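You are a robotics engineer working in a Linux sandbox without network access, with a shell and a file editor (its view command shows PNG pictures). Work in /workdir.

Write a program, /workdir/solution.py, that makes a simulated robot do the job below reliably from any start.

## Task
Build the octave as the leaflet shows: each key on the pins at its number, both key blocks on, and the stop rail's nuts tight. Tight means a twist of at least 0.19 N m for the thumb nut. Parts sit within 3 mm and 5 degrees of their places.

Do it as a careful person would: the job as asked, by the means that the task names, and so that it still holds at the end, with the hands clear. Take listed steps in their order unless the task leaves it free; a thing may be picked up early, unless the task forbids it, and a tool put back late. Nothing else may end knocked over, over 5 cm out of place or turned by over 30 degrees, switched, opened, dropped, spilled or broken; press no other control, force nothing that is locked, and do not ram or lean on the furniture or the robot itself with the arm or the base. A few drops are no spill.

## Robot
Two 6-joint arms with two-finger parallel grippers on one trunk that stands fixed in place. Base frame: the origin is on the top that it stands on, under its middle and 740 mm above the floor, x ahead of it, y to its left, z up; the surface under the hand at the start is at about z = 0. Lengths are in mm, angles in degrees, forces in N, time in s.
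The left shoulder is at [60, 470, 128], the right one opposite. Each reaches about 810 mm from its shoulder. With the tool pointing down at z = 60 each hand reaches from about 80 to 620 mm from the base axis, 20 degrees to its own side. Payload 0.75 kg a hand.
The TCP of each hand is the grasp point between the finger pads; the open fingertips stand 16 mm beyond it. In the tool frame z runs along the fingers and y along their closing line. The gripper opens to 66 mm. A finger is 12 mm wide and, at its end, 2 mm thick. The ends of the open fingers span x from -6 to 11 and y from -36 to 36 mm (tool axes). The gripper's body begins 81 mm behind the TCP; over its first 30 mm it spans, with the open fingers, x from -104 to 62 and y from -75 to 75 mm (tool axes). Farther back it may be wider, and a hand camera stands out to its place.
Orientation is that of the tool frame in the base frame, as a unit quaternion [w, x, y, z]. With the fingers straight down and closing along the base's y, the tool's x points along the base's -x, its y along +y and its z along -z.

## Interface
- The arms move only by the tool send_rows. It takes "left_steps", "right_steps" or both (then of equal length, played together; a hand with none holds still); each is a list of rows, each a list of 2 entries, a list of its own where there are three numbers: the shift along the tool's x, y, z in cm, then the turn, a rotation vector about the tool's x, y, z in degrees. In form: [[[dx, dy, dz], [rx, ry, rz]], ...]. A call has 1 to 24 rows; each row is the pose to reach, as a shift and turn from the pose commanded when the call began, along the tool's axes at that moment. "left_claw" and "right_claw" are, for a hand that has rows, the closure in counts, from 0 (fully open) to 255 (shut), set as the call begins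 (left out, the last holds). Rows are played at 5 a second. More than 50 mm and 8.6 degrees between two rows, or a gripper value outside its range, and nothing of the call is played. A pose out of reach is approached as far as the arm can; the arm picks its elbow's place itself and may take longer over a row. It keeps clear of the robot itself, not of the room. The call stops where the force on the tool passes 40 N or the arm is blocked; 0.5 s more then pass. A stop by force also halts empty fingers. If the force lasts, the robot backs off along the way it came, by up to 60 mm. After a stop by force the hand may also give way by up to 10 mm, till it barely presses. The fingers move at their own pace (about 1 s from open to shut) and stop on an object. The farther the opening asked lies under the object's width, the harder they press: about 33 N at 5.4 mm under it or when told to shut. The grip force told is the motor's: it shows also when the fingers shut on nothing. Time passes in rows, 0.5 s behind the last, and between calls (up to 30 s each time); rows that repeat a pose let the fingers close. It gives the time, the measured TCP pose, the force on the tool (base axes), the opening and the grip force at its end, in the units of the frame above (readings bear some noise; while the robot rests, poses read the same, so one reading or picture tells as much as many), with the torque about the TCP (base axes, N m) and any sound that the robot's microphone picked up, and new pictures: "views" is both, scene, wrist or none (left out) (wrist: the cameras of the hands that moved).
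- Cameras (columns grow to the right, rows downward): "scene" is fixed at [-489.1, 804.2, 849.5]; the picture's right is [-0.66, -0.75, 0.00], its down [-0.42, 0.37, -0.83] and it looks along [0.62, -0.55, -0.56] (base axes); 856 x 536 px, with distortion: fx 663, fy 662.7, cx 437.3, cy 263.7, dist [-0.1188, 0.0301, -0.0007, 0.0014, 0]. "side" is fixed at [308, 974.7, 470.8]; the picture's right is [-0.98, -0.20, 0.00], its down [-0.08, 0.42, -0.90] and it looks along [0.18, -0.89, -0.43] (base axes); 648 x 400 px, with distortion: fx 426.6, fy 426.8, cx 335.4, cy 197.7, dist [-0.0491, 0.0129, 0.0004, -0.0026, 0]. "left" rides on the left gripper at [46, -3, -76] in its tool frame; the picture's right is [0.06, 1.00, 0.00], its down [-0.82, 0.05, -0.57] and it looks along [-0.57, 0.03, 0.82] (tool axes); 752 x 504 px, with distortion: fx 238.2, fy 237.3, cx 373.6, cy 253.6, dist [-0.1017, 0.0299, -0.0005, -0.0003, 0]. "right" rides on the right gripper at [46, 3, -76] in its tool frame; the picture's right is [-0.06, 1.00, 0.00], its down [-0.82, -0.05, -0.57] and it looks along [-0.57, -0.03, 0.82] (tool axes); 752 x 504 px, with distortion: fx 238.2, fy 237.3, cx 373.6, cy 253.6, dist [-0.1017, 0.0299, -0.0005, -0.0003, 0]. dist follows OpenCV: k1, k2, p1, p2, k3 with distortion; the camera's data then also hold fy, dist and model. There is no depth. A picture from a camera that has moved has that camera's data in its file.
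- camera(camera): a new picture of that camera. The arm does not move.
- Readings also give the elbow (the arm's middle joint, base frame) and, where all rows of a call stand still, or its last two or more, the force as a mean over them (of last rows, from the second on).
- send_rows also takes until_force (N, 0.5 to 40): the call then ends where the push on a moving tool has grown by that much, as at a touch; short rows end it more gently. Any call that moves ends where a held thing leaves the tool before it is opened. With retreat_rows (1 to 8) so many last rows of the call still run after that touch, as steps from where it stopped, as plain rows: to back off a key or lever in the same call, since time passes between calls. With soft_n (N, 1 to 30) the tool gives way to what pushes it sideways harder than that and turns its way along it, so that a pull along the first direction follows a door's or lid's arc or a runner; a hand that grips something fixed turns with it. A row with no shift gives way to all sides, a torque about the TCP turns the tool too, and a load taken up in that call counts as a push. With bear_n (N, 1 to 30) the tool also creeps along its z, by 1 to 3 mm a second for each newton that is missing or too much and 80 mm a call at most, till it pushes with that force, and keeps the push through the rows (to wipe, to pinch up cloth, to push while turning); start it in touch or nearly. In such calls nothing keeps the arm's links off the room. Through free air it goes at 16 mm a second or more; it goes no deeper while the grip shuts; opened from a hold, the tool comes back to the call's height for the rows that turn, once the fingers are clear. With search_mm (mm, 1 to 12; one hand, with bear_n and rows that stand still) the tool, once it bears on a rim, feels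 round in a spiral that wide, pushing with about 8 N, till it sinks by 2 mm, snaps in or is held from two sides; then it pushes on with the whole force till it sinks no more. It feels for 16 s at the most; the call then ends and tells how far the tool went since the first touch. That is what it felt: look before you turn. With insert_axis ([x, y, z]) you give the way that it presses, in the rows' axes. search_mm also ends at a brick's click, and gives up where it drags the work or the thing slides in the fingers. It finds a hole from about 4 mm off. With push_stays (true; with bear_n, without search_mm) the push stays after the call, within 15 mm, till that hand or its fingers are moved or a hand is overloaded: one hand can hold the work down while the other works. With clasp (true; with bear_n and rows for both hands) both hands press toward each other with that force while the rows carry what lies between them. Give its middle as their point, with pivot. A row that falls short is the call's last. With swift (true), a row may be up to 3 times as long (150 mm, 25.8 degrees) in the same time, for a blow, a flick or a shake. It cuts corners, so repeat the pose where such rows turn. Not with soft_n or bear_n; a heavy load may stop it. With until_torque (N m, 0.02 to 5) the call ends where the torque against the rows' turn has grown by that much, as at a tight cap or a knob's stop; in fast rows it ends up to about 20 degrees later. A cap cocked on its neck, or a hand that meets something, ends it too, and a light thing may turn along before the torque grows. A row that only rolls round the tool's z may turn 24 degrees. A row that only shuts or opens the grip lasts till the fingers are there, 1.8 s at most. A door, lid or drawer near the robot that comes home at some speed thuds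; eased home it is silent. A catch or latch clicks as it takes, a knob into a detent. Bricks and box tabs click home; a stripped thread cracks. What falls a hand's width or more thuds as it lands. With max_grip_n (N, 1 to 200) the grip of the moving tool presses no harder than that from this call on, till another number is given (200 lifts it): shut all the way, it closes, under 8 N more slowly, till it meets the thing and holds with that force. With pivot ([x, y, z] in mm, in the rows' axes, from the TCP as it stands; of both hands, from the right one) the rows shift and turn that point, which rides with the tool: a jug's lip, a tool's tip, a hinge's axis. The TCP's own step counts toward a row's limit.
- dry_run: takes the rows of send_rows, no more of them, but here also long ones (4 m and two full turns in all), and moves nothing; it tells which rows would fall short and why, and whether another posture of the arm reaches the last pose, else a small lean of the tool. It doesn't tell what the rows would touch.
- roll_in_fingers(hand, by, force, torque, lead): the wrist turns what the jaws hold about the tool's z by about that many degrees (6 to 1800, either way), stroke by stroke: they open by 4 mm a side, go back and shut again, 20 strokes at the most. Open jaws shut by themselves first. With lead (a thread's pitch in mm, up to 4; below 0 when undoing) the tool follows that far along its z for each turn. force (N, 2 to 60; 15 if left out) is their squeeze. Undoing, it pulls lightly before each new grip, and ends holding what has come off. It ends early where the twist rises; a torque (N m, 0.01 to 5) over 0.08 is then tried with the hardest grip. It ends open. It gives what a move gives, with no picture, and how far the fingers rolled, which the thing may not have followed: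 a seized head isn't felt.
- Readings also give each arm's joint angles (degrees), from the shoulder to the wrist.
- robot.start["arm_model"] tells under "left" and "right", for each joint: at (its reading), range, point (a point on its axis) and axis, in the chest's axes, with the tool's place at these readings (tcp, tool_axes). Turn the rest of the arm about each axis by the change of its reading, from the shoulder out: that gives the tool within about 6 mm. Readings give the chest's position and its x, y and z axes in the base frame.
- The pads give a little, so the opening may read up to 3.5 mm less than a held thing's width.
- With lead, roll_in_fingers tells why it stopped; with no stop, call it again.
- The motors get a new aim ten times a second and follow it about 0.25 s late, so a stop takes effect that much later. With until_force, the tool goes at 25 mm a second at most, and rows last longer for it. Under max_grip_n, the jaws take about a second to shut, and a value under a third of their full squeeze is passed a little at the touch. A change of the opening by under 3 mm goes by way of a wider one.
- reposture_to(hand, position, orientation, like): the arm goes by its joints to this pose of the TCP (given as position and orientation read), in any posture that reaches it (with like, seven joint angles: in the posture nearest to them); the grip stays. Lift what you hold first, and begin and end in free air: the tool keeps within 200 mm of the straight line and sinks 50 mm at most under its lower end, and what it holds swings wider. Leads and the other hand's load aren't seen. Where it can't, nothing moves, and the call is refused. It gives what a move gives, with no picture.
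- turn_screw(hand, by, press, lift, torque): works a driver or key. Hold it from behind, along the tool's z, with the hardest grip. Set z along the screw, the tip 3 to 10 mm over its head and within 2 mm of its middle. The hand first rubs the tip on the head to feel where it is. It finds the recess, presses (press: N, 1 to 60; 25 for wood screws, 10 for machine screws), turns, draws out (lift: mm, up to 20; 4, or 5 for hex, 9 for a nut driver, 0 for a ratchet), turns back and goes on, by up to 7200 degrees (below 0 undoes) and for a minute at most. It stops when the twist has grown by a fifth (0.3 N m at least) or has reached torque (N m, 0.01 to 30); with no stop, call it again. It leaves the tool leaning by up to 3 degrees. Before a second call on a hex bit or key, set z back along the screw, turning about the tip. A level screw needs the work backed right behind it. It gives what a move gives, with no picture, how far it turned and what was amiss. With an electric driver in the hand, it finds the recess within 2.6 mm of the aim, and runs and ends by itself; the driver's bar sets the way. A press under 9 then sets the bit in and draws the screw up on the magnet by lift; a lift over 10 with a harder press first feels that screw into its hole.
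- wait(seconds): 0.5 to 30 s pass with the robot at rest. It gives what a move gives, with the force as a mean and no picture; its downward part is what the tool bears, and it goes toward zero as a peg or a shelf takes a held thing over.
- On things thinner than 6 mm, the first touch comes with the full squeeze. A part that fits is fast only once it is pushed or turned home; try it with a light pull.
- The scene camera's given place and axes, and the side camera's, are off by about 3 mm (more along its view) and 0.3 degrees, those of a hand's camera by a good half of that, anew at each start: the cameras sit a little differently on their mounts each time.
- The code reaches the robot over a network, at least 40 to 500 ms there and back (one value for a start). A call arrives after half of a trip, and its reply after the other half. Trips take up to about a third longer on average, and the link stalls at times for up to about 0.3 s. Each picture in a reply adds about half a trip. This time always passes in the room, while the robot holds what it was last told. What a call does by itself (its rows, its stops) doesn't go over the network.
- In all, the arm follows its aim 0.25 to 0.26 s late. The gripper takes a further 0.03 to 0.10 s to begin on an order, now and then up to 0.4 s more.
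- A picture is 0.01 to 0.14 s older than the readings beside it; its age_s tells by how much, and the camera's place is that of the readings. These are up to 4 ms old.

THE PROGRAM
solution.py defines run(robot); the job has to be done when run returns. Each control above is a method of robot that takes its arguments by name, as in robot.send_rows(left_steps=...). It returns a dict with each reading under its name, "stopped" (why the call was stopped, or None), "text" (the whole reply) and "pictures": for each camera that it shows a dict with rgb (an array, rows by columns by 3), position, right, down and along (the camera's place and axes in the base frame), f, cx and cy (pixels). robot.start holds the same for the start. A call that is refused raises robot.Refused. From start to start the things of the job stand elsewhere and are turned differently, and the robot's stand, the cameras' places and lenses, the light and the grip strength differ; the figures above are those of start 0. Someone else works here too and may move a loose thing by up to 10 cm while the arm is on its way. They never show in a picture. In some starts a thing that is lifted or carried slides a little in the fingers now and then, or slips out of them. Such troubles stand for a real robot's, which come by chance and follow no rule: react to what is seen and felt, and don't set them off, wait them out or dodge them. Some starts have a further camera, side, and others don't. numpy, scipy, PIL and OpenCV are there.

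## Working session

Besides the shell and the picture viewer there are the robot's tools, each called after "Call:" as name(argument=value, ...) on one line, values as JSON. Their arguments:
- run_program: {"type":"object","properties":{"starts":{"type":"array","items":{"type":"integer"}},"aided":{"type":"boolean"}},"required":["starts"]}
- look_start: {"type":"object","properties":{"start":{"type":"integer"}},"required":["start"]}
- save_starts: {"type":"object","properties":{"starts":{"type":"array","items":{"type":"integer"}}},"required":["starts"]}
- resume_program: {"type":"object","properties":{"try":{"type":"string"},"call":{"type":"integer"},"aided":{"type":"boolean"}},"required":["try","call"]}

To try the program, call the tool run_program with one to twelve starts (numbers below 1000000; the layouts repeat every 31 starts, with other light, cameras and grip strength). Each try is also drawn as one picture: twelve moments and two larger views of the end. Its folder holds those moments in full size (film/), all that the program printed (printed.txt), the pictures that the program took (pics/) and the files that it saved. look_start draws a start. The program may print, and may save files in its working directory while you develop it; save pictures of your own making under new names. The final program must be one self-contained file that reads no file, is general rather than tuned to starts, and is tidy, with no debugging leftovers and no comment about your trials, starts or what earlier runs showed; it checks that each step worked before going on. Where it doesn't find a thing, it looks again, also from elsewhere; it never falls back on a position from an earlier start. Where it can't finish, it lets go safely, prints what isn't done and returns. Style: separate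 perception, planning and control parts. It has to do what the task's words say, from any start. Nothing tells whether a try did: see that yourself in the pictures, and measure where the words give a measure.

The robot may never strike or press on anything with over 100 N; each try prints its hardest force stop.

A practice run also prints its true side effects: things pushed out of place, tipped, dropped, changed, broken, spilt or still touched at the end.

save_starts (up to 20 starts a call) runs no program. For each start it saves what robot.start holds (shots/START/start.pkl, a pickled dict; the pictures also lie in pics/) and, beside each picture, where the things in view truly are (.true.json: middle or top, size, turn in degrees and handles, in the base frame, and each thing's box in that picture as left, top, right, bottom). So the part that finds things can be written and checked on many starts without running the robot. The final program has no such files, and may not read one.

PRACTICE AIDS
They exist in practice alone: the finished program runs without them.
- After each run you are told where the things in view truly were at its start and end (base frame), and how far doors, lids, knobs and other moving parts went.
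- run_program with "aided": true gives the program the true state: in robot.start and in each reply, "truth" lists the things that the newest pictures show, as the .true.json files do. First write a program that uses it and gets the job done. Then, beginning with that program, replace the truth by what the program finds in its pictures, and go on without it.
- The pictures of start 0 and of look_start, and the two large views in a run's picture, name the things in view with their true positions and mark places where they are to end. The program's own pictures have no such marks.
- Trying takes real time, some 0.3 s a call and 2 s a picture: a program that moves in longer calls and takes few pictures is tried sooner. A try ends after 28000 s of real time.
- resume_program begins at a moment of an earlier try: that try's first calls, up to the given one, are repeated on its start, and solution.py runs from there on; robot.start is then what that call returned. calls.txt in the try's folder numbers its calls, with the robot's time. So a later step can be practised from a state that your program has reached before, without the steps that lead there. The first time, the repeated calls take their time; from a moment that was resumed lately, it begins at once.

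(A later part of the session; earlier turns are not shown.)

```bash
cd /workdir; cat src/48_plan.py
```

```text
# ----------------------------------------------------------------------------
# Planning: grips, places to set a part down, and ways through the air
# ----------------------------------------------------------------------------

SAFE_HEIGHT = 100.0
PICK_HOVER = 30.0
PICK_CLEARANCE, RELEASE_CLEARANCE = 14.0, 6.0


class Plan:
    """One move of a part by one arm, from its source to a seat on the frame or else to a free spot."""

    def __init__(self, cost, arm, source, grip, seat=None, spot=None):
        self.cost, self.arm, self.source, self.grip, self.seat, self.spot = cost, arm, source, grip, seat, spot


def hand_solids(tool, opening):
    return finger_shape(round(opening)).body(tool) + placed(HAND_BODY, tool)


def crowding(tool, opening, obstacles):
    """A cost that grows as the fingers or the hand's body come near other things."""
    fingers = gap(finger_shape(round(opening)).body(tool), obstacles, 5.0)
    body = gap(placed(HAND_BODY, tool), obstacles, 20.0)
    return 0.1 * (5 - fingers) ** 2 + 0.02 * (20 - body) ** 2


def over_seat(part, seat, height):
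    """The part's pose in the frame at a height over its seat. Low down, a key's front is
    dipped, so that it is on its front pin too before the fingers let go."""
    if not part.number or height > 20:
        return shift(z=height) @ seat
    dip = np.clip(np.degrees((height - 3.5) / 155), 0, 2.5)
    return shift(z=height) @ seat @ shift(balance_pin_x(part.number)) @ turn("y", -dip) @ shift(-balance_pin_x(part.number))


def release_height(scene, part, seat, grip):
    """How low over its seat the part can be brought before the opened fingers touch its neighbours."""
    neighbours = scene.assembly.solids + PINS
    fingers = finger_shape(round(part.width + RELEASE_CLEARANCE))
    for height in np.arange(0.0, 20.0):
        if gap(fingers.body(over_seat(part, seat, height) @ grip), neighbours, 1.0) >= 1.0:
            return height
    return 20.0


def stages(scene, part, seat, grip):
    """The heights over its seat at which the part is checked while it is lowered; at the last it is let go."""
    if part.shape is NUT:
        return [THREAD_START - 0.5]
    lowest = release_height(scene, part, seat, grip)
    return [part.entry - 8, lowest] if lowest < part.entry - 10 else [lowest]


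def seeking_way(part, seat, top, bottom):
    """Poses in the frame that lead slowly down while swaying about, so that the part finds its pins."""
    sway = np.array([1.5, 1.3, 0.35 if part.shape is not NUT else 0.0])
    heights = np.linspace(top, bottom, 44)
    return [over_seat(part, seat, height) @ flat(*(sway * np.sin(np.array([0.9, 1.27, 0.55]) * step)))
            for step, height in enumerate(heights)]


def pick_options(scene, arm, part, placement, grips):
    """The ways in which the arm can take the part lying so, the plainest grips first:
    the grip's own cost, the whole cost, the part's pose as it is gripped, and the grip."""
    obstacles = scene.obstacles(but=part) + scene.surroundings()
    for cost, grip in grips:
        for source in (placement @ turned for turned in part.turns):
            if arm.reaches(source @ grip, PICK_HOVER):
                yield cost, cost + crowding(source @ grip, part.width + PICK_CLEARANCE, obstacles), source, grip


def plan_seating(scene, arm, part, placement):
    """The best way for this arm to bring the part lying so to its seat, or None."""
    best = None
    for least, cost, source, grip in pick_options(scene, arm, part, placement, part.grips):
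        if best and least >= best.cost:
            break
        for seat in part.seats:
            if (best is None or cost < best.cost) and arm.reaches(scene.frame @ seat @ grip, part.entry + 10):
                total = cost + seating_cost(scene, part, seat, grip)
                if best is None or total < best.cost:
                    best = Plan(total, arm, source, grip, seat=seat)
    return best


def seating_cost(scene, part, seat, grip):
    if part.shape is NUT:
        return (1 + unit(seat[:2, 3]) @ seat[:2, 0]) / 2
    highest = 11.0 if part.number else 6.0
    height = release_height(scene, part, seat, grip)
    body = gap(placed(HAND_BODY, seat @ grip), scene.assembly.solids + PINS, 12.0)
    return 0.1 * height + max(0.0, height - highest) + 0.05 * (12 - body) ** 2


def free_spots(scene, part, yaws, near):
    """Poses on the table where the part would lie clear of everything, the nearest first."""
    obstacles = scene.obstacles(but=part) + scene.surroundings()
    spots = [flat(x, y, yaw) for x in range(150, 500, 30) for y in range(-450, 451, 30) for yaw in yaws]
    for spot in sorted(spots, key=lambda spot: norm(spot[:2, 3] - near)):
        if not scene.on_frame(spot[:3, 3]) and gap(part.shape.body(spot), obstacles, 25.0) >= 25.0:
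            yield spot


def stopovers(scene, part, taker):
    """Where the part can be laid down for the arm that is to seat it. For a nut, the top of a
    key block may be the only such place that both hands reach."""
    seat = scene.frame @ part.seats[0]
    near = (260, scene.frame[1, 3] + taker.outward * (170 if part.shape is NUT else 260))
    yaws = range(0, 360, 45) if part.shape is NUT else [yaw_of(seat) + yaw for yaw in (0, 180, 90)]
    spots = list(islice(free_spots(scene, part, yaws, near), 80))
    for block in scene.parts if part.shape is NUT else ():
        if block.shape is BLOCK and block.seat is not None:
            spots += [scene.frame @ block.seat @ flat(10, 0, yaw, BLOCK_HEIGHT) for yaw in yaws]
    return spots


def plan_fetch(scene, arms, part):
    """The best way to bring the part to a spot from which it can be seated, or None."""
    seat = scene.frame @ part.seats[0]
    if part.shape is NUT:
        taker = min(arms, key=lambda arm: norm(arm.kinematics.shoulder - seat[:3, 3]))
    else:
        taker = next(arm for arm in arms if arm.side == part.side)
    options = {}
    for arm in arms:
        for _, cost, source, grip in pick_options(scene, arm, part, part.pose, part.fetch_grips):
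            key = (arm, id(grip)) if part.shape is NUT else len(options)
            if key not in options or cost < options[key].cost:
                options[key] = Plan(cost, arm, source, grip)
    obstacles = scene.obstacles(but=part) + scene.surroundings()
    best = None
    for rank, spot in enumerate(stopovers(scene, part, taker)):
        for option in sorted(options.values(), key=lambda option: option.cost):
            cost, tool = option.cost + 0.02 * rank, spot @ option.grip
            if best and cost >= best.cost:
                break
            if option.arm.reaches(tool, PICK_HOVER):
                cost += crowding(tool, part.width + PICK_CLEARANCE, obstacles)
                onward = plan_seating(scene, taker, part, spot) if best is None or cost < best.cost else None
                if onward and onward.cost < 10:
                    best = Plan(cost, option.arm, option.source, option.grip, spot=spot)
    return best


def plan_move(scene, arms, part):
    plans = [plan_seating(scene, arm, part, part.pose) for arm in arms]
    direct = min(filter(None, plans), key=lambda plan: plan.cost + 2 * (plan.arm.side != part.side), default=None)
    if direct and direct.cost < 10:
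        return direct
    fetch = plan_fetch(scene, arms, part)
    return fetch if fetch and (direct is None or fetch.cost + 3 < direct.cost) else direct


def plan_way(scene, arm, goal, load=None):
    """Poses that lead the hand to the goal: up, across over everything on the table, and down.
    Wide turns are made where there is room for them."""
    carried = hand_solids(np.eye(4), arm.opening()) + (load.part.shape.body(load.in_hand) if load else [])
    tall = scene.surroundings() + scene.robot

    def raised(tool):
        lowest = min(solid.low[2] for solid in placed(carried, tool))
        return arm.within_reach(shift(z=max(0.0, SAFE_HEIGHT - lowest)) @ tool)

    def in_the_open(tool, turned=0.0):
        level = turn("z", turned) @ tool
        return raised(pose(level[:3, :3], (310, arm.outward * 290, tool[2, 3])))

    first, last = raised(arm.tool()), raised(goal)
    detours = [[], [in_the_open(first)], [in_the_open(last)]]
    detours += [[in_the_open(first, a), in_the_open(last, b)] for a in (0, -35, 35) for b in (0, -35, 35)]
    best, least = None, np.inf
    for detour in detours:
        way = [first, *detour, last, goal]
        route = arm.route(way, 220.0)
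        if route is not None:
            squeeze = sum(25 - gap(placed(carried, arm.kinematics.forward(joints)), tall, 25.0) for joints in route)
            if squeeze + len(route) < least:
                best, least = way, squeeze + len(route)
            if squeeze < 1:
                break
    if best is None:
        raise Trouble(f"the {arm.side} hand has no way to {goal[:3, 3].round()}")
    return best


def viewpoints(arm, near=None):
    """Hand poses that show the table on the arm's side; those round a given place come first."""
    views = [(430, 170, -90, 0), (430, 320, -90, 0), (430, 460, -90, 0), (280, 460, 0, 10), (570, 440, 0, 0),
             (600, 330, -60, -10), (260, 300, -90, 0), (200, 290, 0, 15), (500, 460, -45, 0), (330, 400, -135, 0),
             (250, 120, -90, 0), (450, 245, -90, 0), (450, 390, -90, 0)]
    if arm.side == "left":
        views += [(500, 580, 0, 5), (300, 580, 0, 10)]
    poses = [hand_pose(x, arm.outward * y, 200, arm.outward * yaw, lean) for x, y, yaw, lean in views]
    return poses if near is None else sorted(poses, key=lambda view: norm(view[:2, 3] - near[:2, 3]))


def close_views(scene, arm, shape, placement):
    """Hand poses that show a key's number from above, or a block's profile from its sides."""
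    if shape is BLOCK:
        target, distance = apply(placement, (0, 0, 30)), 105
        attitudes = [(yaw + side, lean) for yaw, lean in ((0, -30), (0, -15), (35, -25), (-35, -25), (0, 0))
                     for side in (90, -90)]
    else:
        target, distance = apply(placement, (35, 0, STICK_TOP)), 110
        attitudes = [(yaw, lean) for lean in (0, -20, 20) for yaw in (90, -90, 0, 180)]
    obstacles = scene.obstacles() + scene.surroundings()
    for yaw, lean in attitudes:
        view = hand_pose(*target, yaw_of(placement) + yaw, lean) @ shift(z=-distance)
        near = arm.within_reach(view)
        if norm(near[:3, 3] - view[:3, 3]) < 40 and crowding(near, FULL_OPENING, obstacles) < 0.1 and arm.reaches(shift(z=-5) @ near):
            yield near


def inspection_views(scene, arm, part):
    """Hand poses that show a part on the frame from the front and from the arm's side."""
    middle = scene.frame @ shift(-60, np.clip(part.seat[1, 3], -60, 60))
    return [middle @ hand_pose(-40, 0, 150, 0, -15), middle @ hand_pose(0, arm.outward * 70, 160, arm.outward * -60, -10)]


def calibration_views(arm):
    """Hand poses in the frame's axes that show it from many sides."""
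    views = [(-70, 30, 200, 0, 0), (-110, 0, 135, -35, -15), (-20, 70, 135, 30, 5), (-40, 60, 150, -85, 0),
             (-10, 60, 135, -165, 15), (-60, 20, 120, -100, -20)]
    return [hand_pose(x, arm.outward * y, z, arm.outward * yaw, lean) for x, y, z, yaw, lean in views]
```

```bash
cd /workdir; cat src/60_job.py
```

```text
# ----------------------------------------------------------------------------
# Control: the job
# ----------------------------------------------------------------------------

ATTEMPTS = 6
STROKE, RUN_DOWN_STROKES = 240.0, 18
SNUG, TIGHT = 0.1, (0.3, 0.3, 0.25, 0.22, 0.2)
LIGHT_GRIP = 18.0


class Builder:
    """Builds the octave part by part, checking each step in the hands' pictures."""

    def __init__(self, robot):
        self.link = Link(robot)
        walls = Walls()
        self.arms = [Arm(self.link, side, walls) for side in ("left", "right")]
        self.scene = Scene([arm.kinematics.shoulder for arm in self.arms], walls)
        self.active = None
        self.load = None

    def run(self):
        self.calibrate()
        for arm in self.arms[::-1]:
            self.search(arm, viewpoints(arm), [part for part in self.scene.parts if part.side == arm.side])
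        for part in self.scene.parts:
            self.build(part)
        self.park()

    # -- getting about

    def use(self, arm):
        """Make room for this arm."""
        if self.active not in (None, arm):
            self.park()
        self.active = arm

    def park(self):
        arm, self.active = self.active, None
        if arm:
            self.travel(arm, hand_pose(330, arm.outward * 400, 210))

    def travel(self, arm, goal, **options):
        arm.move(*plan_way(self.scene, arm, goal, self.load), speed=160.0 if self.load else 220.0, **options)

    def looks_from(self, arm, views):
        """A picture from each of the views that the hand gets to."""
        for view in views:
            self.use(arm)
            try:
                self.travel(arm, arm.within_reach(view), opening=FULL_OPENING)
            except Trouble as trouble:
                print(f"A view is left out: {trouble}")
                continue
            yield arm.look()

    # -- looking

    def calibrate(self):
        scene = self.scene
        data = self.link.robot.start["pictures"]["scene"]
        places = grid_around(370, 0, np.arange(-15, 16, 3.0), 150, 6)
        scene.frame = best_places(FRAME, [Picture(data, camera_pose(data))], places, 2, 1)[0]
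        sightings = []
        for arm in self.arms:
            for picture in self.looks_from(arm, (scene.frame @ view for view in calibration_views(arm))):
                fit = fit_shape(FRAME, [picture], scene.frame, FREE, (12, 8, 5, 3, 2, 1.5))
                if not fit.good(60, 0.75):
                    yaws = yaw_of(scene.frame) + np.arange(-15, 16, 3.0)
                    fit = search_frame(FRAME, picture, scene.frame[:2, 3], 90, yaws, FREE)
                if fit.good(60, 0.7):
                    sightings.append(Sighting(arm, picture, fit))
                    scene.frame, _ = calibrate(self.arms, sightings, scene.frame)

    def search(self, arm, views, parts):
        """Look from one view after the other till the parts are found."""
        examined = []
        for picture in self.looks_from(arm, takewhile(lambda _: any(part.pose is None for part in parts), views)):
            for shape, place in self.scene.discover(picture):
                if all(norm(place[:2, 3] - other[:2, 3]) > 20 for other in examined):
                    pictures = []
                    for close in islice(self.looks_from(arm, close_views(self.scene, arm, shape, place)), 4):
                        examined.append(place)
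                        pictures.append(close)
                        if self.scene.examine(shape, place, pictures):
                            break

    def locate(self, part):
        """Look round, nearest first, till the part is found."""
        on_left = part.side == "left" if part.last_seen is None else part.last_seen[1, 3] > self.scene.frame[1, 3]
        for arm in self.arms if on_left else self.arms[::-1]:
            self.search(arm, viewpoints(arm, part.last_seen), [part])
        if part.pose is None:
            raise Trouble(f"{part.name} was not found")

    def observe_load(self):
        """One picture of the held part and the frame; returns the part's pose in the frame."""
        load, scene = self.load, self.scene
        picture = load.arm.look()
        if load.arm.opening() < load.part.width - 5 or not scene.track_load(load, picture):
            raise Trouble(f"{load.part.name} is not in the hand")
        held = picture.tool @ load.in_hand
        if not scene.find_frame(picture, load.part.shape.body(held)):
            raise Trouble("the frame is not in sight")
        return inv(scene.frame) @ held

    # -- the steps

    def build(self, part):
        for _ in range(ATTEMPTS):
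            try:
                if part.seat is None:
                    self.bring(part)
                if part.seat is not None:
                    if part.shape is NUT:
                        self.tighten(part)
                    return self.check_seat(part)
            except Trouble as trouble:
                print(f"{part.name}: {trouble}")
                self.recover(part)
        raise Trouble(f"{part.name} could not be put on")

    def bring(self, part):
        """Put the part on its seat or, if no hand can do that in one go, where it is better to be had."""
        self.locate(part)
        plan = plan_move(self.scene, self.arms, part)
        if plan is None:
            raise Trouble("it is out of reach")
        part.pose = plan.source
        self.use(plan.arm)
        self.pick(plan.arm, part, plan.grip)
        if plan.seat is None:
            self.set_down(plan.spot)
        else:
            self.seat(plan.seat)

    def recover(self, part):
        """After a failed step, lay down what the hand still holds and lift it clear."""
        arm, load = self.active, self.load
        if load and arm.opening() > part.width - 5:
            self.lift(arm, 50)
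            if self.scene.track_load(load, arm.look()):
                return self.set_down(levelled(part.last_seen, max(0.0, part.last_seen[2, 3])))
        if load:
            part.last_seen = levelled(arm.tool() @ load.in_hand)
        if part.pose is not None and not self.scene.on_frame(part.pose[:3, 3]):
            part.pose = None
        self.load = None
        arm.grip(max(arm.opening(), part.width + RELEASE_CLEARANCE))
        self.lift(arm, 50)

    def lift(self, arm, height):
        tool = arm.tool()
        arm.move(arm.within_reach(shift(z=height / 2) @ tool), arm.within_reach(shift(z=height) @ tool), speed=100)

    def pick(self, arm, part, grip):
        scene = self.scene
        opening = part.width + PICK_CLEARANCE
        self.travel(arm, shift(z=PICK_HOVER) @ part.pose @ grip, opening=opening)
        for _ in range(3):
            before = part.pose
            if not scene.track(part, arm.look()):
                raise Trouble("it is not where it was seen")
            if norm(apply(part.pose, grip[:3, 3]) - apply(before, grip[:3, 3])) < 4:
                break
            arm.move(shift(z=PICK_HOVER) @ part.pose @ grip)
        arm.move(part.pose @ grip, speed=60)
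        if abs(arm.grip(0) - part.width) > 4.5:
            raise Trouble("the fingers did not close on it")
        self.load = Load(arm, part, inv(arm.tool()) @ part.pose)
        self.load.in_hand[1, 3] = inv(grip)[1, 3]
        lifted, part.pose = shift(z=PICK_HOVER) @ part.pose @ grip, None
        arm.move(lifted, speed=80)
        if not scene.track_load(self.load, arm.look()):
            raise Trouble("it is not in the hand")

    def set_down(self, spot):
        load = self.load
        arm, part = load.arm, load.part
        self.travel(arm, load.tool_for(shift(z=20) @ spot))
        self.scene.track_load(load, arm.look())
        arm.move(load.tool_for(shift(z=0.5) @ spot), speed=40, contact=True)
        self.let_go(part.width + PICK_CLEARANCE)
        part.seen_at(spot)
        arm.move(shift(z=PICK_HOVER) @ arm.tool(), speed=80)

    def let_go(self, opening):
        self.load.arm.grip(opening)
        self.load = None

    def align(self, seat, height):
        """Bring the held part right over its seat, at this height."""
        load = self.load
        target = over_seat(load.part, seat, height)
        for attempt in range(10):
            load.arm.move(load.tool_for(self.scene.frame @ target), speed=50)
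            error = to_twist(inv(target) @ self.observe_load())
            if (np.abs(error[[0, 1, 5]]) < load.part.play * (1 + 0.1 * attempt)).all() and norm(error[3:5]) < 0.8:
                return
        raise Trouble("it could not be aligned with its pins")

    def lower(self, seat, height, way=()):
        """Lower the held part to this height over its seat, by the given way or else straight;
        returns whether it got there."""
        load = self.load
        target = over_seat(load.part, seat, height)
        goals = [load.tool_for(self.scene.frame @ step) for step in (*way, target)]
        load.arm.move(*goals, speed=30, contact=True)
        error = to_twist(inv(target) @ self.observe_load())
        return error[2] < 3.0 and norm(error[3:5]) < 1.5

    def seat(self, seat):
        load, scene = self.load, self.scene
        arm, part = load.arm, load.part
        clear = max(part.entry + 12, STUD_TOP + 6 - seat[2, 3])
        self.travel(arm, arm.within_reach(load.tool_for(scene.frame @ shift(z=clear) @ seat)))
        self.observe_load()
        if part.shape is BLOCK:
            self.align(seat, 44)
        for attempt in range(5):
            self.align(seat, part.entry + 3.5)
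            first, *further = stages(scene, part, seat, inv(load.in_hand))
            seek = attempt > 0 or part.shape in (RAIL, NUT)
            way = seeking_way(part, seat, part.entry + 1, part.entry - 5) if seek else ()
            if self.lower(seat, first, way) and all(self.lower(seat, height) for height in further):
                if part.shape is NUT:
                    arm.roll(np.clip(STROKE / 2 - arm.wrist(), 0, STROKE), 11, until_torque=SNUG)
                self.let_go(part.width + RELEASE_CLEARANCE)
                return scene.set_seat(part, seat)
        raise Trouble("it does not go onto its pins")

    def tighten(self, nut):
        """Run the nut down with a light grip till it is snug, and turn it tight with the hardest one."""
        for _ in range(RUN_DOWN_STROKES):
            if self.stroke(nut, STROKE, 11, SNUG, LIGHT_GRIP):
                if any(self.stroke(nut, 110 * torque + 3, 3, torque, FULL_GRIP) for torque in TIGHT):
                    return self.active.grip(nut.width + 10)
        raise Trouble("it does not get tight")

    def stroke(self, nut, degrees, step, torque, force):
        """Take the nut anew and turn it on; returns whether the twist reached that torque."""
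        arm, scene = self.active, self.scene
        arm.grip(nut.width + 10)
        arm.roll(-STROKE / 2 - arm.wrist())
        placement = scene.find_seated(nut, [arm.look()])
        if placement is None:
            scene.set_seat(nut, None)
            raise Trouble("it is not on its stud")
        fingertips = max(placement[2, 3], NUT_SEAT) + 4.5
        arm.move(hand_pose(*placement[:2, 3], fingertips + 16, yaw_of(arm.tool()) + 180), speed=30)
        if abs(arm.grip(0, force) - nut.width) > 4.5:
            raise Trouble("the fingers did not close on it")
        return arm.roll(degrees, step, until_torque=torque)

    def check_seat(self, part):
        """Look at the part from where the hand let go and, unless that shows it in place, from the front too."""
        arm, scene = self.active, self.scene
        self.lift(arm, 50)
        pictures, placement = [], None
        for picture in chain([arm.look()], self.looks_from(arm, inspection_views(scene, arm, part))):
            pictures.append(picture)
            placement = scene.find_seated(part, pictures)
            if scene.in_place(part, placement) and (part.shape is not RAIL or len(pictures) > 1):
                return
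        scene.set_seat(part, None)
        if placement is not None:
            part.seen_at(placement)
        raise Trouble("it does not sit right")


def run(robot):
    try:
        Builder(robot).run()
    except Trouble as trouble:
        print(f"Not finished: {trouble}")
```

```bash
cd /workdir; cat src/30_vision.py src/40_calibrate.py
```

```text
# ----------------------------------------------------------------------------
# Perception: fitting shapes to pictures
# ----------------------------------------------------------------------------


class Picture:
    """A picture with its lens, the camera's pose in the base frame and what blocks its view."""

    def __init__(self, data, camera, blockers=()):
        self.rgb = np.asarray(data["rgb"], np.float32)
        self.focal = np.array([data["f"], data.get("fy", data["f"])], float)
        self.centre = np.array([data["cx"], data["cy"]], float)
        self.distortion = np.array(data.get("dist", np.zeros(5)), float)
        self.camera = camera
        self.blockers = list(blockers)
        self._responses = {}

    def behind(self, solids):
        """The same picture with these solids blocking the view too."""
        other = copy(self)
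        other.blockers, other._responses = self.blockers + list(solids), {}
        return other

    @property
    def eye(self):
        return self.camera[:3, 3]

    def _through_lens(self, x, y):
        k1, k2, p1, p2, k3 = self.distortion
        square = x * x + y * y
        gain = 1 + square * (k1 + square * (k2 + square * k3))
        return np.stack([x * gain + 2 * p1 * x * y + p2 * (square + 2 * x * x),
                         y * gain + p1 * (square + 2 * y * y) + 2 * p2 * x * y], -1)

    def pixels(self, points):
        """Where points of the base frame appear; those behind the lens land far outside."""
        seen = (points - self.eye) @ self.camera[:3, :3]
        depth = np.maximum(seen[..., 2], 1.0)
        x, y = np.clip(seen[..., 0] / depth, -3, 3), np.clip(seen[..., 1] / depth, -3, 3)
        return self._through_lens(x, np.where(seen[..., 2] < 5, 3.0, y)) * self.focal + self.centre

    def on_plane(self, pixels, height):
        """The points at this height that the pixels show; NaN above the horizon."""
        target = (np.asarray(pixels, float) - self.centre) / self.focal
        ideal = target.copy()
        for _ in range(25):
            ideal += 0.8 * (target - self._through_lens(ideal[..., 0], ideal[..., 1]))
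        rays = np.concatenate([ideal, np.ones_like(ideal[..., :1])], -1) @ self.camera[:3, :3].T
        fall = np.where(rays[..., 2:] < -0.05, rays[..., 2:], np.nan)
        return self.eye + rays * (height - self.eye[2]) / fall

    def inside(self, pixels, margin=4):
        height, width = self.rgb.shape[:2]
        return ((pixels > margin) & (pixels < (width - 1 - margin, height - 1 - margin))).all(-1)

    def shows(self, points, blockers=()):
        seen = self.inside(self.pixels(points))
        for solid in [*self.blockers, *blockers]:
            seen[seen] = ~solid.hides(points[seen], self.eye, 1.0)
        return seen

    def sample(self, pixels):
        pixels = pixels.astype(np.float32)
        return cv2.remap(self.rgb, pixels[..., 0], pixels[..., 1], cv2.INTER_CUBIC,
                         borderMode=cv2.BORDER_REPLICATE)

    def colours(self, points):
        return self.sample(self.pixels(np.asarray(points, float))[None])[0]

    def edge_responses(self, tolerance):
        """For 12 directions, how clearly the picture darkens that way near each pixel (0 to 1)."""
        if tolerance not in self._responses:
            light = cv2.GaussianBlur(np.log(self.rgb @ np.float32([0.6, 0.4, 0]) + 20), (0, 0), 0.7)
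            right, down = (cv2.Sobel(light, cv2.CV_32F, *order) / -8 for order in ((1, 0), (0, 1)))
            slope = np.hypot(right, down) + 1e-6
            strength = np.clip(slope / 0.08, 0, 1)
            near = cv2.getStructuringElement(cv2.MORPH_ELLIPSE, (2 * tolerance + 1,) * 2)
            layers = []
            for angle in np.arange(12) * np.pi / 6:
                agreement = np.clip(((right * np.cos(angle) + down * np.sin(angle)) / slope - 0.8) / 0.15, 0, 1)
                layer = (strength * agreement).astype(np.float32)
                layers.append(0.75 * cv2.dilate(layer, near) + 0.25 * cv2.dilate(layer, np.ones((3, 3))))
            self._responses[tolerance] = np.array(layers)
        return self._responses[tolerance]


class Matches:
    """The edges that a picture shows near the visible samples of a placed shape."""

    def __init__(self, shape, placement, picture, reach, blockers=(), own_body=True):
        self.picture = picture
        eye = apply(inv(placement), picture.eye)
        sight = unit(eye - shape.point)
        across = unit(np.cross(shape.along, sight))
        points = shape.point + shape.radius[:, None] * across
        facing, side_facing = (shape.face * sight).sum(1), (shape.side * sight).sum(1)
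        usable = (shape.radius != 0) | ((facing > 0.1) & ((shape.outline == 0) | (side_facing < 0)))
        usable[usable] = picture.shows(apply(placement, points[usable]), blockers)
        for solid in shape.solids if own_body else ():
            usable[usable] = ~solid.hides(points[usable], eye, -0.3)
        self.index = np.flatnonzero(usable)
        self.points = points[usable]
        self.weight = shape.weight[usable]
        start = picture.pixels(apply(placement, self.points))
        tangent = unit(picture.pixels(apply(placement, self.points + 0.2 * shape.along[usable])) - start)
        outward = (shape.side + np.sign(shape.radius)[:, None] * across)[usable]
        beyond = picture.pixels(apply(placement, self.points + 0.2 * outward)) - start
        self.normal = tangent[:, ::-1] * (1, -1)
        self.normal *= np.where((self.normal * beyond).sum(1) < 0, -1, 1)[:, None]
        self.found, self.contrast = start, np.zeros(len(start))
        if len(start):
            self._find_edges(start, tangent, shape.tone[usable], reach)

    def _find_edges(self, start, tangent, tone, reach):
        step = 0.25 if reach < 5 else 0.5
        offsets = np.arange(-reach - 1.5, reach + 1.51, step)
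        line = start[:, None] + offsets[None, :, None] * self.normal[:, None]
        profile = sum(self.picture.sample(line + k * tangent[:, None]) for k in (-1, 0, 1)) / 3
        span = round(2 / step)
        drop = (profile[:, :-span] - profile[:, span:]) / 2
        offsets = offsets[span // 2:-span // 2]
        strength = np.where(tone.any(1)[:, None], (drop * tone[:, None]).sum(2), norm(drop, axis=2))
        inner = strength[:, 1:-1]
        peaks = inner * (inner >= strength[:, :-2]) * (inner > strength[:, 2:])
        merit = np.sqrt(np.maximum(peaks, 0)) * np.exp(-0.5 * (offsets[1:-1] / reach) ** 2)
        rows, best = np.arange(len(start)), merit.argmax(1) + 1
        before, peak, after = (strength[rows, best + k] for k in (-1, 0, 1))
        fraction = np.clip(0.5 * (before - after) / np.minimum(before - 2 * peak + after, -1e-6), -1, 1)
        self.found = start + (offsets[best] + step * fraction)[:, None] * self.normal
        self.contrast = np.where(merit.max(1) > 0, peak, 0.0)

    def trust(self):
        return self.weight * np.clip((self.contrast - 3.0) / 12.0, 0, 1)

    def errors(self, placement):
        """The distances in pixels from the placed samples to their edges."""
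        return ((self.picture.pixels(apply(placement, self.points)) - self.found) * self.normal).sum(1)

    def hits(self, placement, limit=1.0):
        return (np.abs(self.errors(placement)) < limit) & (self.contrast > 4.0)


class Fit:
    """A fitted pose, how many samples were in view and which share of them lies on edges."""

    def __init__(self, placement, matches, information):
        self.pose = placement
        self.matches = matches
        self.information = information
        self.seen = sum(len(m.index) for m in matches)
        on_edges = sum((m.weight * m.hits(placement)).sum() for m in matches)
        self.share = on_edges / (sum(m.weight.sum() for m in matches) + 1e-9)

    def good(self, seen=40, share=0.6):
        return self.seen >= seen and self.share >= share


STANDING = (10, 10, 0.4, 0.15, 0.15, 5)
LYING = (10, 10, 2, 0.3, 0.3, 5)
FREE = (30, 30, 30, 10, 10, 10)


def fit_shape(shape, pictures, guess, spread, reaches=(6, 4, 2.5, 1.5), blockers=(), expected=None,
              pivot=(0, 0, 0), own_body=True):
    """Move the shape from the guess till its edges lie on those of the pictures.

    spread tells how far, in mm and degrees along its own axes at the pivot, the shape may lie
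    from the expected pose, which is the guess unless given.
    """
    to_pivot = shift(*pivot)
    expected = (guess if expected is None else expected) @ to_pivot
    twist = to_twist(inv(expected) @ guess @ to_pivot)
    stiffness = 1 / np.array(spread, float) ** 2

    def posed(twist):
        return expected @ from_twist(twist) @ inv(to_pivot)

    for reach in reaches:
        matches = [Matches(shape, posed(twist), picture, reach, blockers, own_body) for picture in pictures]
        trust = np.concatenate([m.trust() for m in matches])
        for scale in (reach / 2, reach / 3, reach / 4):
            errors = [np.concatenate([m.errors(posed(twist + step)) for m in matches])
                      for step in np.r_[np.zeros((1, 6)), 0.01 * np.eye(6)]]
            slopes = (np.array(errors[1:]) - errors[0]).T / 0.01
            weights = trust / (1 + (errors[0] / scale) ** 2) ** 2 / 0.6 ** 2
            information = slopes.T @ (slopes * weights[:, None])
            twist = twist - np.linalg.solve(information + np.diag(stiffness),
                                            slopes.T @ (weights * errors[0]) + stiffness * twist)
    return Fit(posed(twist), matches, information)


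def best_fit(shape, pictures, guesses, spread, **options):
    return max((fit_shape(shape, pictures, guess, spread, **options) for guess in guesses),
               key=lambda fit: round(fit.share * 50) * min(fit.seen, 25))


def rate_places(shape, picture, places, tolerance, samples=90):
    """For rows of x, y and yaw on the table: how well the shape's top edges match (0 to 1),
    and which share of them is in the picture."""
    chosen = np.flatnonzero((shape.face[:, 2] > 0.9) & (np.abs(shape.tone @ LIGHTER) > 0.9))
    chosen = chosen[np.linspace(0, len(chosen) - 1, min(samples, len(chosen))).astype(int)]
    local = shape.point[chosen]
    turned = (shape.side[chosen] * np.sign(shape.tone[chosen] @ LIGHTER)[:, None])[:, :2] @ (1, 1j)
    responses, clear = picture.edge_responses(tolerance), clear_view(picture)
    rating, coverage = [], []
    for chunk in np.array_split(places, len(places) // 2000 + 1):
        heading = np.exp(1j * np.radians(chunk[:, 2:]))
        spots = chunk[:, :2] @ np.array([[1], [1j]]) + heading * (local[:, :2] @ (1, 1j))
        start, ahead = (picture.pixels(np.stack([p.real, p.imag, np.broadcast_to(local[:, 2], p.shape)], -1))
                        for p in (spots, spots + 1j * heading * turned))
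        direction = np.angle((ahead - start) @ (1, 1j)) + np.pi / 2
        layer = np.round(direction / (np.pi / 6)).astype(int) % 12
        column, row = np.moveaxis(np.clip(np.round(start), 0, np.array(clear.shape[::-1]) - 1).astype(int), -1, 0)
        weight = shape.weight[chosen] * picture.inside(start) * clear[row, column]
        rating.append((responses[layer, row, column] * weight).sum(1) / (weight.sum(1) + 1e-9))
        coverage.append(weight.sum(1) / shape.weight[chosen].sum())
    return np.concatenate(rating), np.concatenate(coverage)


def clear_view(picture):
    """A mask of the pixels that the picture's own blockers leave free."""
    if "clear" not in picture._responses:
        height, width = picture.rgb.shape[:2]
        grid = np.stack(np.meshgrid(np.arange(0, width, 4), np.arange(0, height, 4)), -1).reshape(-1, 2)
        points = np.nan_to_num(picture.on_plane(grid, 0.0), nan=1e6)
        free = (points[:, 0] < 1e5)
        for solid in picture.blockers:
            free &= ~solid.hides(points, picture.eye, 2.5)
        small = free.reshape(-1, len(range(0, width, 4))).astype(np.uint8)
        picture._responses["clear"] = cv2.resize(small, (width, height), interpolation=cv2.INTER_NEAREST) > 0
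    return picture._responses["clear"]


def grid_around(x, y, yaws, radius, step):
    offsets = np.arange(-radius, radius + 0.1, step)
    return np.stack(np.meshgrid(x + offsets, y + offsets, yaws), -1).reshape(-1, 3)


def best_places(shape, pictures, places, tolerance, count, apart=12.0):
    """The best rated of the places, no two of them alike."""
    rated = np.array([rate_places(shape, picture, places, tolerance) for picture in pictures])
    coverage = rated[:, 1].sum(0)
    merit = ((rated[:, 0] * rated[:, 1]).sum(0) + 0.3 * 0.25) / (coverage + 0.25)
    chosen = []
    while len(chosen) < count and merit.max() > 0:
        place = places[merit.argmax()]
        chosen.append(flat(*place))
        distance = norm(places[:, :2] - place[:2], axis=1) + 2 * np.abs(wrapped(places[:, 2] - place[2]))
        merit[distance < apart] = 0
    return chosen


# ----------------------------------------------------------------------------
# Perception: the frame, and the arms' errors as seen against it
# ----------------------------------------------------------------------------


def search_frame(shape, picture, near, radius, yaws, spread):
    """The best fit of the frame within the radius round a place."""
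    places = best_places(shape, [picture], grid_around(near[0], near[1], yaws, radius, 6.0), 4, 6)
    fits = [fit_shape(shape, [picture], place, spread, (10, 7, 5, 3, 2, 1.5)) for place in places]
    return max(fits, key=lambda fit: fit.share * min(fit.seen, 150))


def fit_fingers(picture):
    """The camera's pose on the tool as the fingers show it, as a fit of the tool's pose."""
    bare = Picture(picture.source[0], picture.camera)
    return fit_shape(finger_shape(picture.source[2]), [bare], picture.tool, (3, 3, 3, 0.5, 0.5, 0.5),
                     (9, 6, 4, 2, 1.5), pivot=(46, 0, -76), own_body=False)


class Sighting:
    """The frame as one picture of one hand showed it."""

    def __init__(self, arm, picture, fit):
        self.arm = arm
        self.joints = picture.source[1]
        self.frame_in_camera = inv(picture.camera) @ fit.pose
        fingers = fit_fingers(picture)
        self.mount = inv(fingers.pose) @ picture.camera if fingers.good(40, 0.6) else None


def calibrate(arms, sightings, frame):
    """Set the arms' joint offsets and camera mounts so that all sightings agree on one level frame.
    Returns its pose and each sighting's misfit in mm."""
    def unpack(values):
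        own = {arm: values[3 + 12 * i:15 + 12 * i] for i, arm in enumerate(arms)}
        return flat(*values[:3]), {arm: (v[:6], arm.given_mount @ from_twist(v[6:])) for arm, v in own.items()}

    def misfits(values):
        frame, settings = unpack(values)
        rows = []
        for sighting in sightings:
            offsets, mount = settings[sighting.arm]
            camera = sighting.arm.kinematics.forward(sighting.joints + offsets) @ mount
            rows.append(to_twist(inv(camera) @ frame @ inv(sighting.frame_in_camera)))
        return np.array(rows) / (0.4, 0.4, 0.4, 0.1, 0.1, 0.1)

    def residuals(values):
        settings = unpack(values)[1]
        rows = [misfits(values).ravel(), values[3:] / np.tile([1.5, 1, 1, 4, 2, 4, 2, 2, 2, 0.3, 0.3, 0.3], len(arms))]
        for sighting in sightings:
            if sighting.mount is not None:
                tip = (inv(sighting.mount) - inv(settings[sighting.arm][1])) @ (2.5, 0, 16, 1)
                rows.append(tip[:3] / (0.3, 0.6, 1.0))
        return np.concatenate(rows)

    first = np.r_[frame[:2, 3], yaw_of(frame), np.zeros(12 * len(arms))]
    rough = least_squares(residuals, first).x
    values = least_squares(residuals, rough, loss="cauchy", f_scale=2.0).x
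    frame, settings = unpack(values)
    for arm, (offsets, mount) in settings.items():
        arm.offsets, arm.mount = offsets, mount
    return frame, 0.4 * np.sqrt((misfits(values) ** 2).mean(1))
```

```bash
cd /workdir; cat src/42_keys.py src/44_others.py
```

```text
# ----------------------------------------------------------------------------
# Perception: the keys
# ----------------------------------------------------------------------------


def top_view(picture, placement, x_range, y_range, z, step):
    """The picture laid onto a level plane of a part: colours, where they are valid, and the points."""
    xs, ys = np.arange(*x_range, step), np.arange(*y_range, step)
    points = apply(placement, np.stack(np.meshgrid(xs, ys, [z], indexing="ij"), -1)[:, :, 0])
    pixels = picture.pixels(points)
    clear = clear_view(picture)
    column, row = np.moveaxis(np.clip(np.round(pixels), 0, np.array(clear.shape[::-1]) - 1).astype(int), -1, 0)
    return picture.sample(pixels), picture.inside(pixels) & clear[row, column], points


def near_view(picture, z, step, radius):
    """The top view of what lies round the camera's foot."""
    x, y = picture.eye[:2]
    return top_view(picture, np.eye(4), (x - radius, x + radius), (y - radius, y + radius), z, step)


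def mortise_spots(picture):
    """Dark red spots on light wood at the height of a lying key's mortise."""
    colours, valid, points = near_view(picture, BUTTON_TOP, 1.0, 1.3 * picture.eye[2])
    green = np.log(cv2.GaussianBlur(colours[..., 1], (0, 0), 1.0).clip(0) + 15)
    around = cv2.morphologyEx(green, cv2.MORPH_CLOSE, cv2.getStructuringElement(cv2.MORPH_ELLIPSE, (11, 11)))
    smooth = cv2.GaussianBlur(colours, (0, 0), 1.5)
    depth = cv2.GaussianBlur((around - green) * (smooth[..., 0] > 1.15 * smooth[..., 1]), (0, 0), 2.0)
    peaks = valid & (depth > 0.25) & (depth >= cv2.dilate(depth, np.ones((11, 11))))
    return points[peaks][np.argsort(-depth[peaks])[:40]]


def strip_colour(picture, key, x0, x1, z):
    """The typical colour along a stretch of a key's middle line, or None if it is out of sight."""
    points = apply(key, np.linspace((x0, 0, z), (x1, 0, z), 15))
    points = points[picture.shows(points)]
    return np.median(picture.colours(points), axis=0) if len(points) >= 3 else None


def kind_of_key(picture, key):
    """The numbers that a key lying like this may have, by its ivory or ebony; none if it is no key."""
    stick, cover = strip_colour(picture, key, 36, 120, STICK_TOP), strip_colour(picture, key, -115, -35, 30)
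    if stick is None or cover is None or stick[0] < 1.04 * stick[2] or stick[0] < 0.95 * stick[1]:
        return ()
    warmth = np.log((stick[0] + 10) / (stick[2] + 10) * (cover[2] + 10) / (cover[0] + 10))
    if cover[0] < 0.55 * stick[0]:
        return SHARPS
    return NATURALS if warmth > 0.05 and cover[2] > stick[2] else ()


def find_keys(picture, ignore):
    """The keys that lie upright in the picture, as their poses and the numbers that they may have."""
    yaws = np.arange(0, 360, 2.0)
    found = []
    for spot in mortise_spots(picture):
        if ignore(spot):
            continue
        fits = []
        for number in (NATURALS[1], SHARPS[0]):
            back = balance_pin_x(number) * np.c_[np.cos(np.radians(yaws)), np.sin(np.radians(yaws))]
            places = np.c_[spot[:2] - back, yaws]
            rating, coverage = rate_places(KEY_SHAPES[number], picture, places, 3)
            merit = (rating * coverage + 0.1) / (coverage + 0.3)
            turned = np.where(np.abs(wrapped(yaws - yaws[merit.argmax()])) > 170, merit, 0)
            for i in (merit.argmax(), turned.argmax()):
                kind = kind_of_key(picture, flat(*places[i])) if merit[i] > 0.55 else ()
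                if number in kind:
                    fits += [(fit_shape(KEY_SHAPES[n], [picture], flat(*places[i]), LYING), kind) for n in kind]
        fit, kind = max(fits, key=lambda pair: pair[0].share, default=(None, ()))
        if kind and fit.good(90, 0.86):
            found.append((fit, kind))
    return found


# Pen strokes of the printed digits, in mm from a digit's middle.
DIGIT_STROKES = {
    "0": [(0, 5.7, -2.4, 4.6, -3.3, 0, -2.4, -4.6, 0, -5.7, 2.4, -4.6, 3.3, 0, 2.4, 4.6, 0, 5.7)],
    "1": [(-3, 3.8, 0.4, 5.7, 0.4, -5.6), (-3.2, -5.7, 3.9, -5.7)],
    "2": [(-3.3, 3.4, -2, 5.3, 0, 5.8, 2.2, 5.2, 3.1, 3, 2, 0.7, -2, -2.8, -3.4, -5.6, 3.7, -5.6)],
    "3": [(-3.2, 3.6, -2, 5.4, 0.3, 5.8, 2.8, 4.6, 3, 2.3, 1.5, 0.5, -0.8, 0.2),
          (1.5, 0.2, 3.4, -2, 3, -4.6, 0.5, -5.8, -2.2, -5.4, -3.5, -3.5)],
    "4": [(2, -5.8, 2, 5.7, 1.3, 5.7, -3.9, -2.8, 4.1, -2.8)],
    "5": [(3.1, 5.6, -2.6, 5.6, -3, 0, 0, 1.3, 2.5, 0.5, 3.5, -2, 2.6, -5, 0, -5.8, -2.2, -5.3, -3.3, -3.8)],
    "6": [(3, 4.3, 1.7, 5.6, -0.5, 5.7, -2.7, 3.8, -3.3, 0, -2.8, -4, -1, -5.7, 1.5, -5.6, 3.2, -3.6,
           3.2, -0.8, 1.5, 1.1, -1, 1, -3, -0.8)],
    "7": [(-3.6, 5.6, 3.4, 5.6, 0.4, 0.3, -0.9, -5.8)],
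    "8": [(0, 0.3, -2.8, 1.6, -2.9, 4.4, 0, 5.8, 2.9, 4.4, 2.8, 1.6, 0, 0.3,
           -3.1, -1.2, -3.2, -4.4, 0, -5.9, 3.2, -4.4, 3.1, -1.2, 0, 0.3)],
    "9": [(-3, -4.3, -1.7, -5.6, 0.5, -5.7, 2.7, -3.8, 3.3, 0, 2.8, 4, 1, 5.7, -1.5, 5.6, -3.2, 3.6,
           -3.2, 0.8, -1.5, -1.1, 1, -1, 3, 0.8)],
}
LABEL_X, LABEL_STEP = 59.2, 0.25


def label_pattern(number, blur):
    """A key's printed number, dark on light, 17 mm high and 10.5 mm wide."""
    text = str(number)
    scale = 1.0 if len(text) == 1 else 0.52
    ink = np.zeros((68 * 4, 42 * 4), np.uint8)
    for i, digit in enumerate(text):
        for stroke in DIGIT_STROKES[digit]:
            points = (np.reshape(stroke, (-1, 2)) + (10.7 * (i - (len(text) - 1) / 2), 0)) * (scale, -scale)
            pixels = points * 4 / LABEL_STEP + np.array(ink.shape[::-1]) / 2
            cv2.polylines(ink, [np.round(pixels).astype(np.int32)], False, 255, round(8.8 * scale / LABEL_STEP))
    small = cv2.resize(ink, (42, 68), interpolation=cv2.INTER_AREA).astype(np.float32)
    return -cv2.GaussianBlur(small, (0, 0), blur / LABEL_STEP)


LABELS = {number: [label_pattern(number, blur) for blur in (0.4, 0.7, 1.0)] for number in KEYS}


def read_label(picture, key):
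    """How well the number on a key matches each of the twelve (-1 to 1), and how much the view is worth."""
    colours, valid, _ = top_view(picture, key, (LABEL_X - 9.9, LABEL_X + 10), (-5.85, 5.9), STICK_TOP, LABEL_STEP)
    sight = picture.eye - apply(key, (LABEL_X, 0, STICK_TOP))
    if not valid.all():
        return np.zeros(len(KEYS)), 0.0
    patch = np.ascontiguousarray((colours @ np.float32([0.5, 0.4, 0.1]))[::-1, ::-1])
    matches = [max(cv2.matchTemplate(patch, pattern, cv2.TM_CCOEFF_NORMED).max() for pattern in LABELS[number])
               for number in KEYS]
    return np.array(matches), (250 / norm(sight)) ** 4 * (unit(sight) @ key[:3, 2]) ** 3


# ----------------------------------------------------------------------------
# Perception: the blocks, the rail, the nuts and the walls, all told from the green mat
# ----------------------------------------------------------------------------


def redness(colours):
    return np.log((colours[..., 0].clip(0) + 12) / (colours[..., 1].clip(0) + 12))


def against_mat(colours, valid):
    """How much redder, bluer and darker than the mat each point of a view is."""
    red, green, blue = np.moveaxis(np.log(colours.clip(0) + 12), -1, 0)
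    layers = red - green, blue - green, -green
    mat = valid & (layers[0] < np.percentile(layers[0][valid], 15) + 0.08)
    return [layer - np.median(layer[mat]) for layer in layers]


def block_colour(red, blue, dark):
    """Black, or the grey of a sheen on black."""
    grey = np.minimum(np.minimum(1.5 - np.abs(red - 0.28) / 0.12, blue / 0.06), (dark + 0.8) / 0.4)
    return np.clip(np.maximum(dark / 0.7, grey), 0, 1)


def rail_colour(red, blue, dark):
    return np.clip(red / 0.7, 0, 1) * np.clip(1.0 + 0.5 * dark, 0.5, 1)


def brass_colour(red, blue, dark):
    return np.clip(red / 0.3, 0, 1)


def bar_places(picture, z, length, width, colour, ignore, count):
    """Rough poses of level rectangles of that size and colour, the clearest first."""
    step = 2.0
    colours, valid, points = near_view(picture, z, step, 1.4 * picture.eye[2])
    if valid.sum() < 500:
        return []
    layers = np.dstack([colour(*against_mat(colours, valid)) * valid, valid]).astype(np.float32)
    size, long, wide = layers.shape[0], round(length / step), round(width / step)
    peaks = []
    for yaw in np.arange(0, 180, 600 / length) if length > width else [0]:
        spin = cv2.getRotationMatrix2D((size / 2, size / 2), -yaw, 1)
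        turned = cv2.warpAffine(layers, spin, (size, size))

        def mean(rows, columns, offset=(0, 0), unseen=0.3):
            total = np.roll(cv2.blur(turned, (columns, rows)), offset, (0, 1))
            return (total[..., 0] + 0.2 * unseen) / (total[..., 1] + 0.2)
        sides = [mean(long, 4, (0, k * (wide // 2 + 4))) for k in (1, -1)]
        ends = [mean(4, wide, (k * (long // 2 + 4), 0)) for k in (1, -1)]
        merit = mean(long - 2, wide - 2, unseen=0.0) - 0.3 * sum(sides) - 0.15 * sum(ends)
        tops = np.argwhere((merit > 0.15) & (merit >= cv2.dilate(merit, np.ones((9, 9)))))
        for (row, column), (c, r) in zip(tops, np.c_[tops[:, ::-1], np.ones(len(tops))] @ cv2.invertAffineTransform(spin).T):
            peaks.append((merit[row, column], *(points[0, 0, :2] + step * np.array([r, c])), yaw))
    chosen = []
    for _, x, y, yaw in sorted(peaks, reverse=True):
        if len(chosen) < count and all(norm(p[:2, 3] - (x, y)) > 25 for p in chosen) and not ignore((x, y, z - 3)):
            chosen.append(flat(x, y, yaw))
    return chosen


def either_way(shape, pictures, guesses, blockers=()):
    """The fits of the shape as guessed and turned end for end, the better one first."""
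    fits = [[], []]
    for guess in guesses:
        for found, way in zip(fits, (np.eye(4), TURNED)):
            found += [fit_shape(shape, pictures, guess @ way @ shift(x), STANDING, (8, 5, 3, 2, 1.5), blockers) for x in (-7, 0, 7)]
        best = sorted((max(found, key=long_share) for found in fits), key=long_share, reverse=True)
        if long_share(best[0]) > 0.8:
            break
    return best


def long_share(fit):
    return (fit.share + end_share(fit)) / 2


def end_share(fit):
    """The share of the samples near a long part's ends that lie on edges."""
    hits = np.concatenate([m.hits(fit.pose)[np.abs(m.points[:, 0]) > 55] for m in fit.matches])
    return hits.sum() / (len(hits) + 3)


def block_silhouette(picture, guess):
    """The pose near the guess at which a block covers the dark patch there best, and how well (up to 1)."""
    clear = clear_view(picture)
    dark = block_colour(*against_mat(cv2.blur(picture.rgb, (3, 3)), clear))
    inside = np.array([(x, y, z) for x in range(-66, 67, 12) for y in (-15, 0, 15) for z in (4, 36 + min(8, x + 66))])
    ring = [(x, y) for x in range(-72, 73, 12) for y in (-26, 26)] + [(x, y) for x in (-80, 80) for y in range(-18, 19, 4)]
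    outside = np.array([(x, y, z) for x, y in ring for z in (0, BLOCK_HEIGHT)], float)
    eye, solid = apply(inv(guess), picture.eye), BLOCK.solids[0]
    outside = outside[~solid.hides(2 * outside - eye, eye, 3.0)]
    poses = np.array([guess @ flat(x, y, yaw) for x in range(-40, 41, 4) for y in range(-27, 28, 3) for yaw in range(-12, 13, 4)])

    def darkness(points, unseen):
        pixels = picture.pixels(points @ poses[:, :3, :3].transpose(0, 2, 1) + poses[:, None, :3, 3])
        column, row = np.moveaxis(np.clip(np.round(pixels), 0, np.array(clear.shape[::-1]) - 1).astype(int), -1, 0)
        return np.where(picture.inside(pixels) & clear[row, column], dark[row, column], unseen).mean(1)
    merit = darkness(inside, 0.6) - 0.6 * darkness(outside, 0.4)
    return poses[merit.argmax()], merit.max()


def find_blocks(picture, ignore):
    """Fits to what may be key blocks."""
    fits = []
    for place in bar_places(picture, BLOCK_HEIGHT, 140, 40, block_colour, ignore, 3):
        place, merit = block_silhouette(picture, place)
        if merit > 0.6 and all(norm(place[:2, 3] - fit.pose[:2, 3]) > 30 for fit in fits):
            fit = either_way(BLOCK, [picture], [place @ shift(y=y) for y in (0, -7, 7)])[0]
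            fits += [fit] if fit.seen >= 70 and (merit > 0.78 or long_share(fit) > 0.71) else []
    return fits


def find_rails(picture, ignore):
    fits = [either_way(RAIL, [picture], [place])[0]
            for place in bar_places(picture, RAIL_HEIGHT, 240, 14, rail_colour, ignore, 2)]
    return [fit for fit in fits if fit.good(110, 0.85)]


def find_nuts(picture, ignore):
    fits = [fit_shape(NUT, [picture], place, LYING, (4, 2.5, 1.5))
            for place in bar_places(picture, NUT_HEIGHT, 22, 22, brass_colour, ignore, 5)]
    return [fit for fit in fits if fit.good(55, 0.85)]


def mat_edge(picture, start, direction):
    """How far the mat reaches from a point in a direction, or None if its edge is not in view."""
    heading = np.degrees(np.arctan2(direction[1], direction[0]))
    colours, valid, _ = top_view(picture, flat(*start, heading), (0, 260), (-120, 120), 0.0, 2.0)
    if valid[:30].sum() < 300:
        return None
    red = redness(colours)
    green = red < np.median(red[:30][valid[:30]]) + 0.17
    seen = valid.sum(1)
    beyond = (seen >= 15) & ((green & valid).sum(1) < 0.15 * seen)
    lasting = np.flatnonzero(np.convolve(beyond, np.ones(10), "valid") == 10)
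    return 2.0 * lasting[0] if len(lasting) else None


class Walls:
    """The walls at the right and the back, taken to be near till the mat's edges have been seen."""

    def __init__(self):
        self.right, self.back = -590.0, 740.0
        self._right_edges, self._back_edges = [], []

    def measure(self, picture):
        if picture.eye[1] < -400:
            self._right_edges += filter(None, [mat_edge(picture, (450, -480), (0, -1))])
        self._back_edges += filter(None, [mat_edge(picture, (640, np.sign(picture.eye[1]) * 450), (1, 0))])
        if self._right_edges:
            self.right = min(-580.0, -475 - np.median(self._right_edges))
        if self._back_edges:
            self.back = max(730.0, 635 + np.median(self._back_edges))

    def solids(self):
        return [Solid(box_corners((-300, -900, 0), (1000, self.right, 900))),
                Solid(box_corners((self.back, -900, 0), (1000, 900, 900)))]
```

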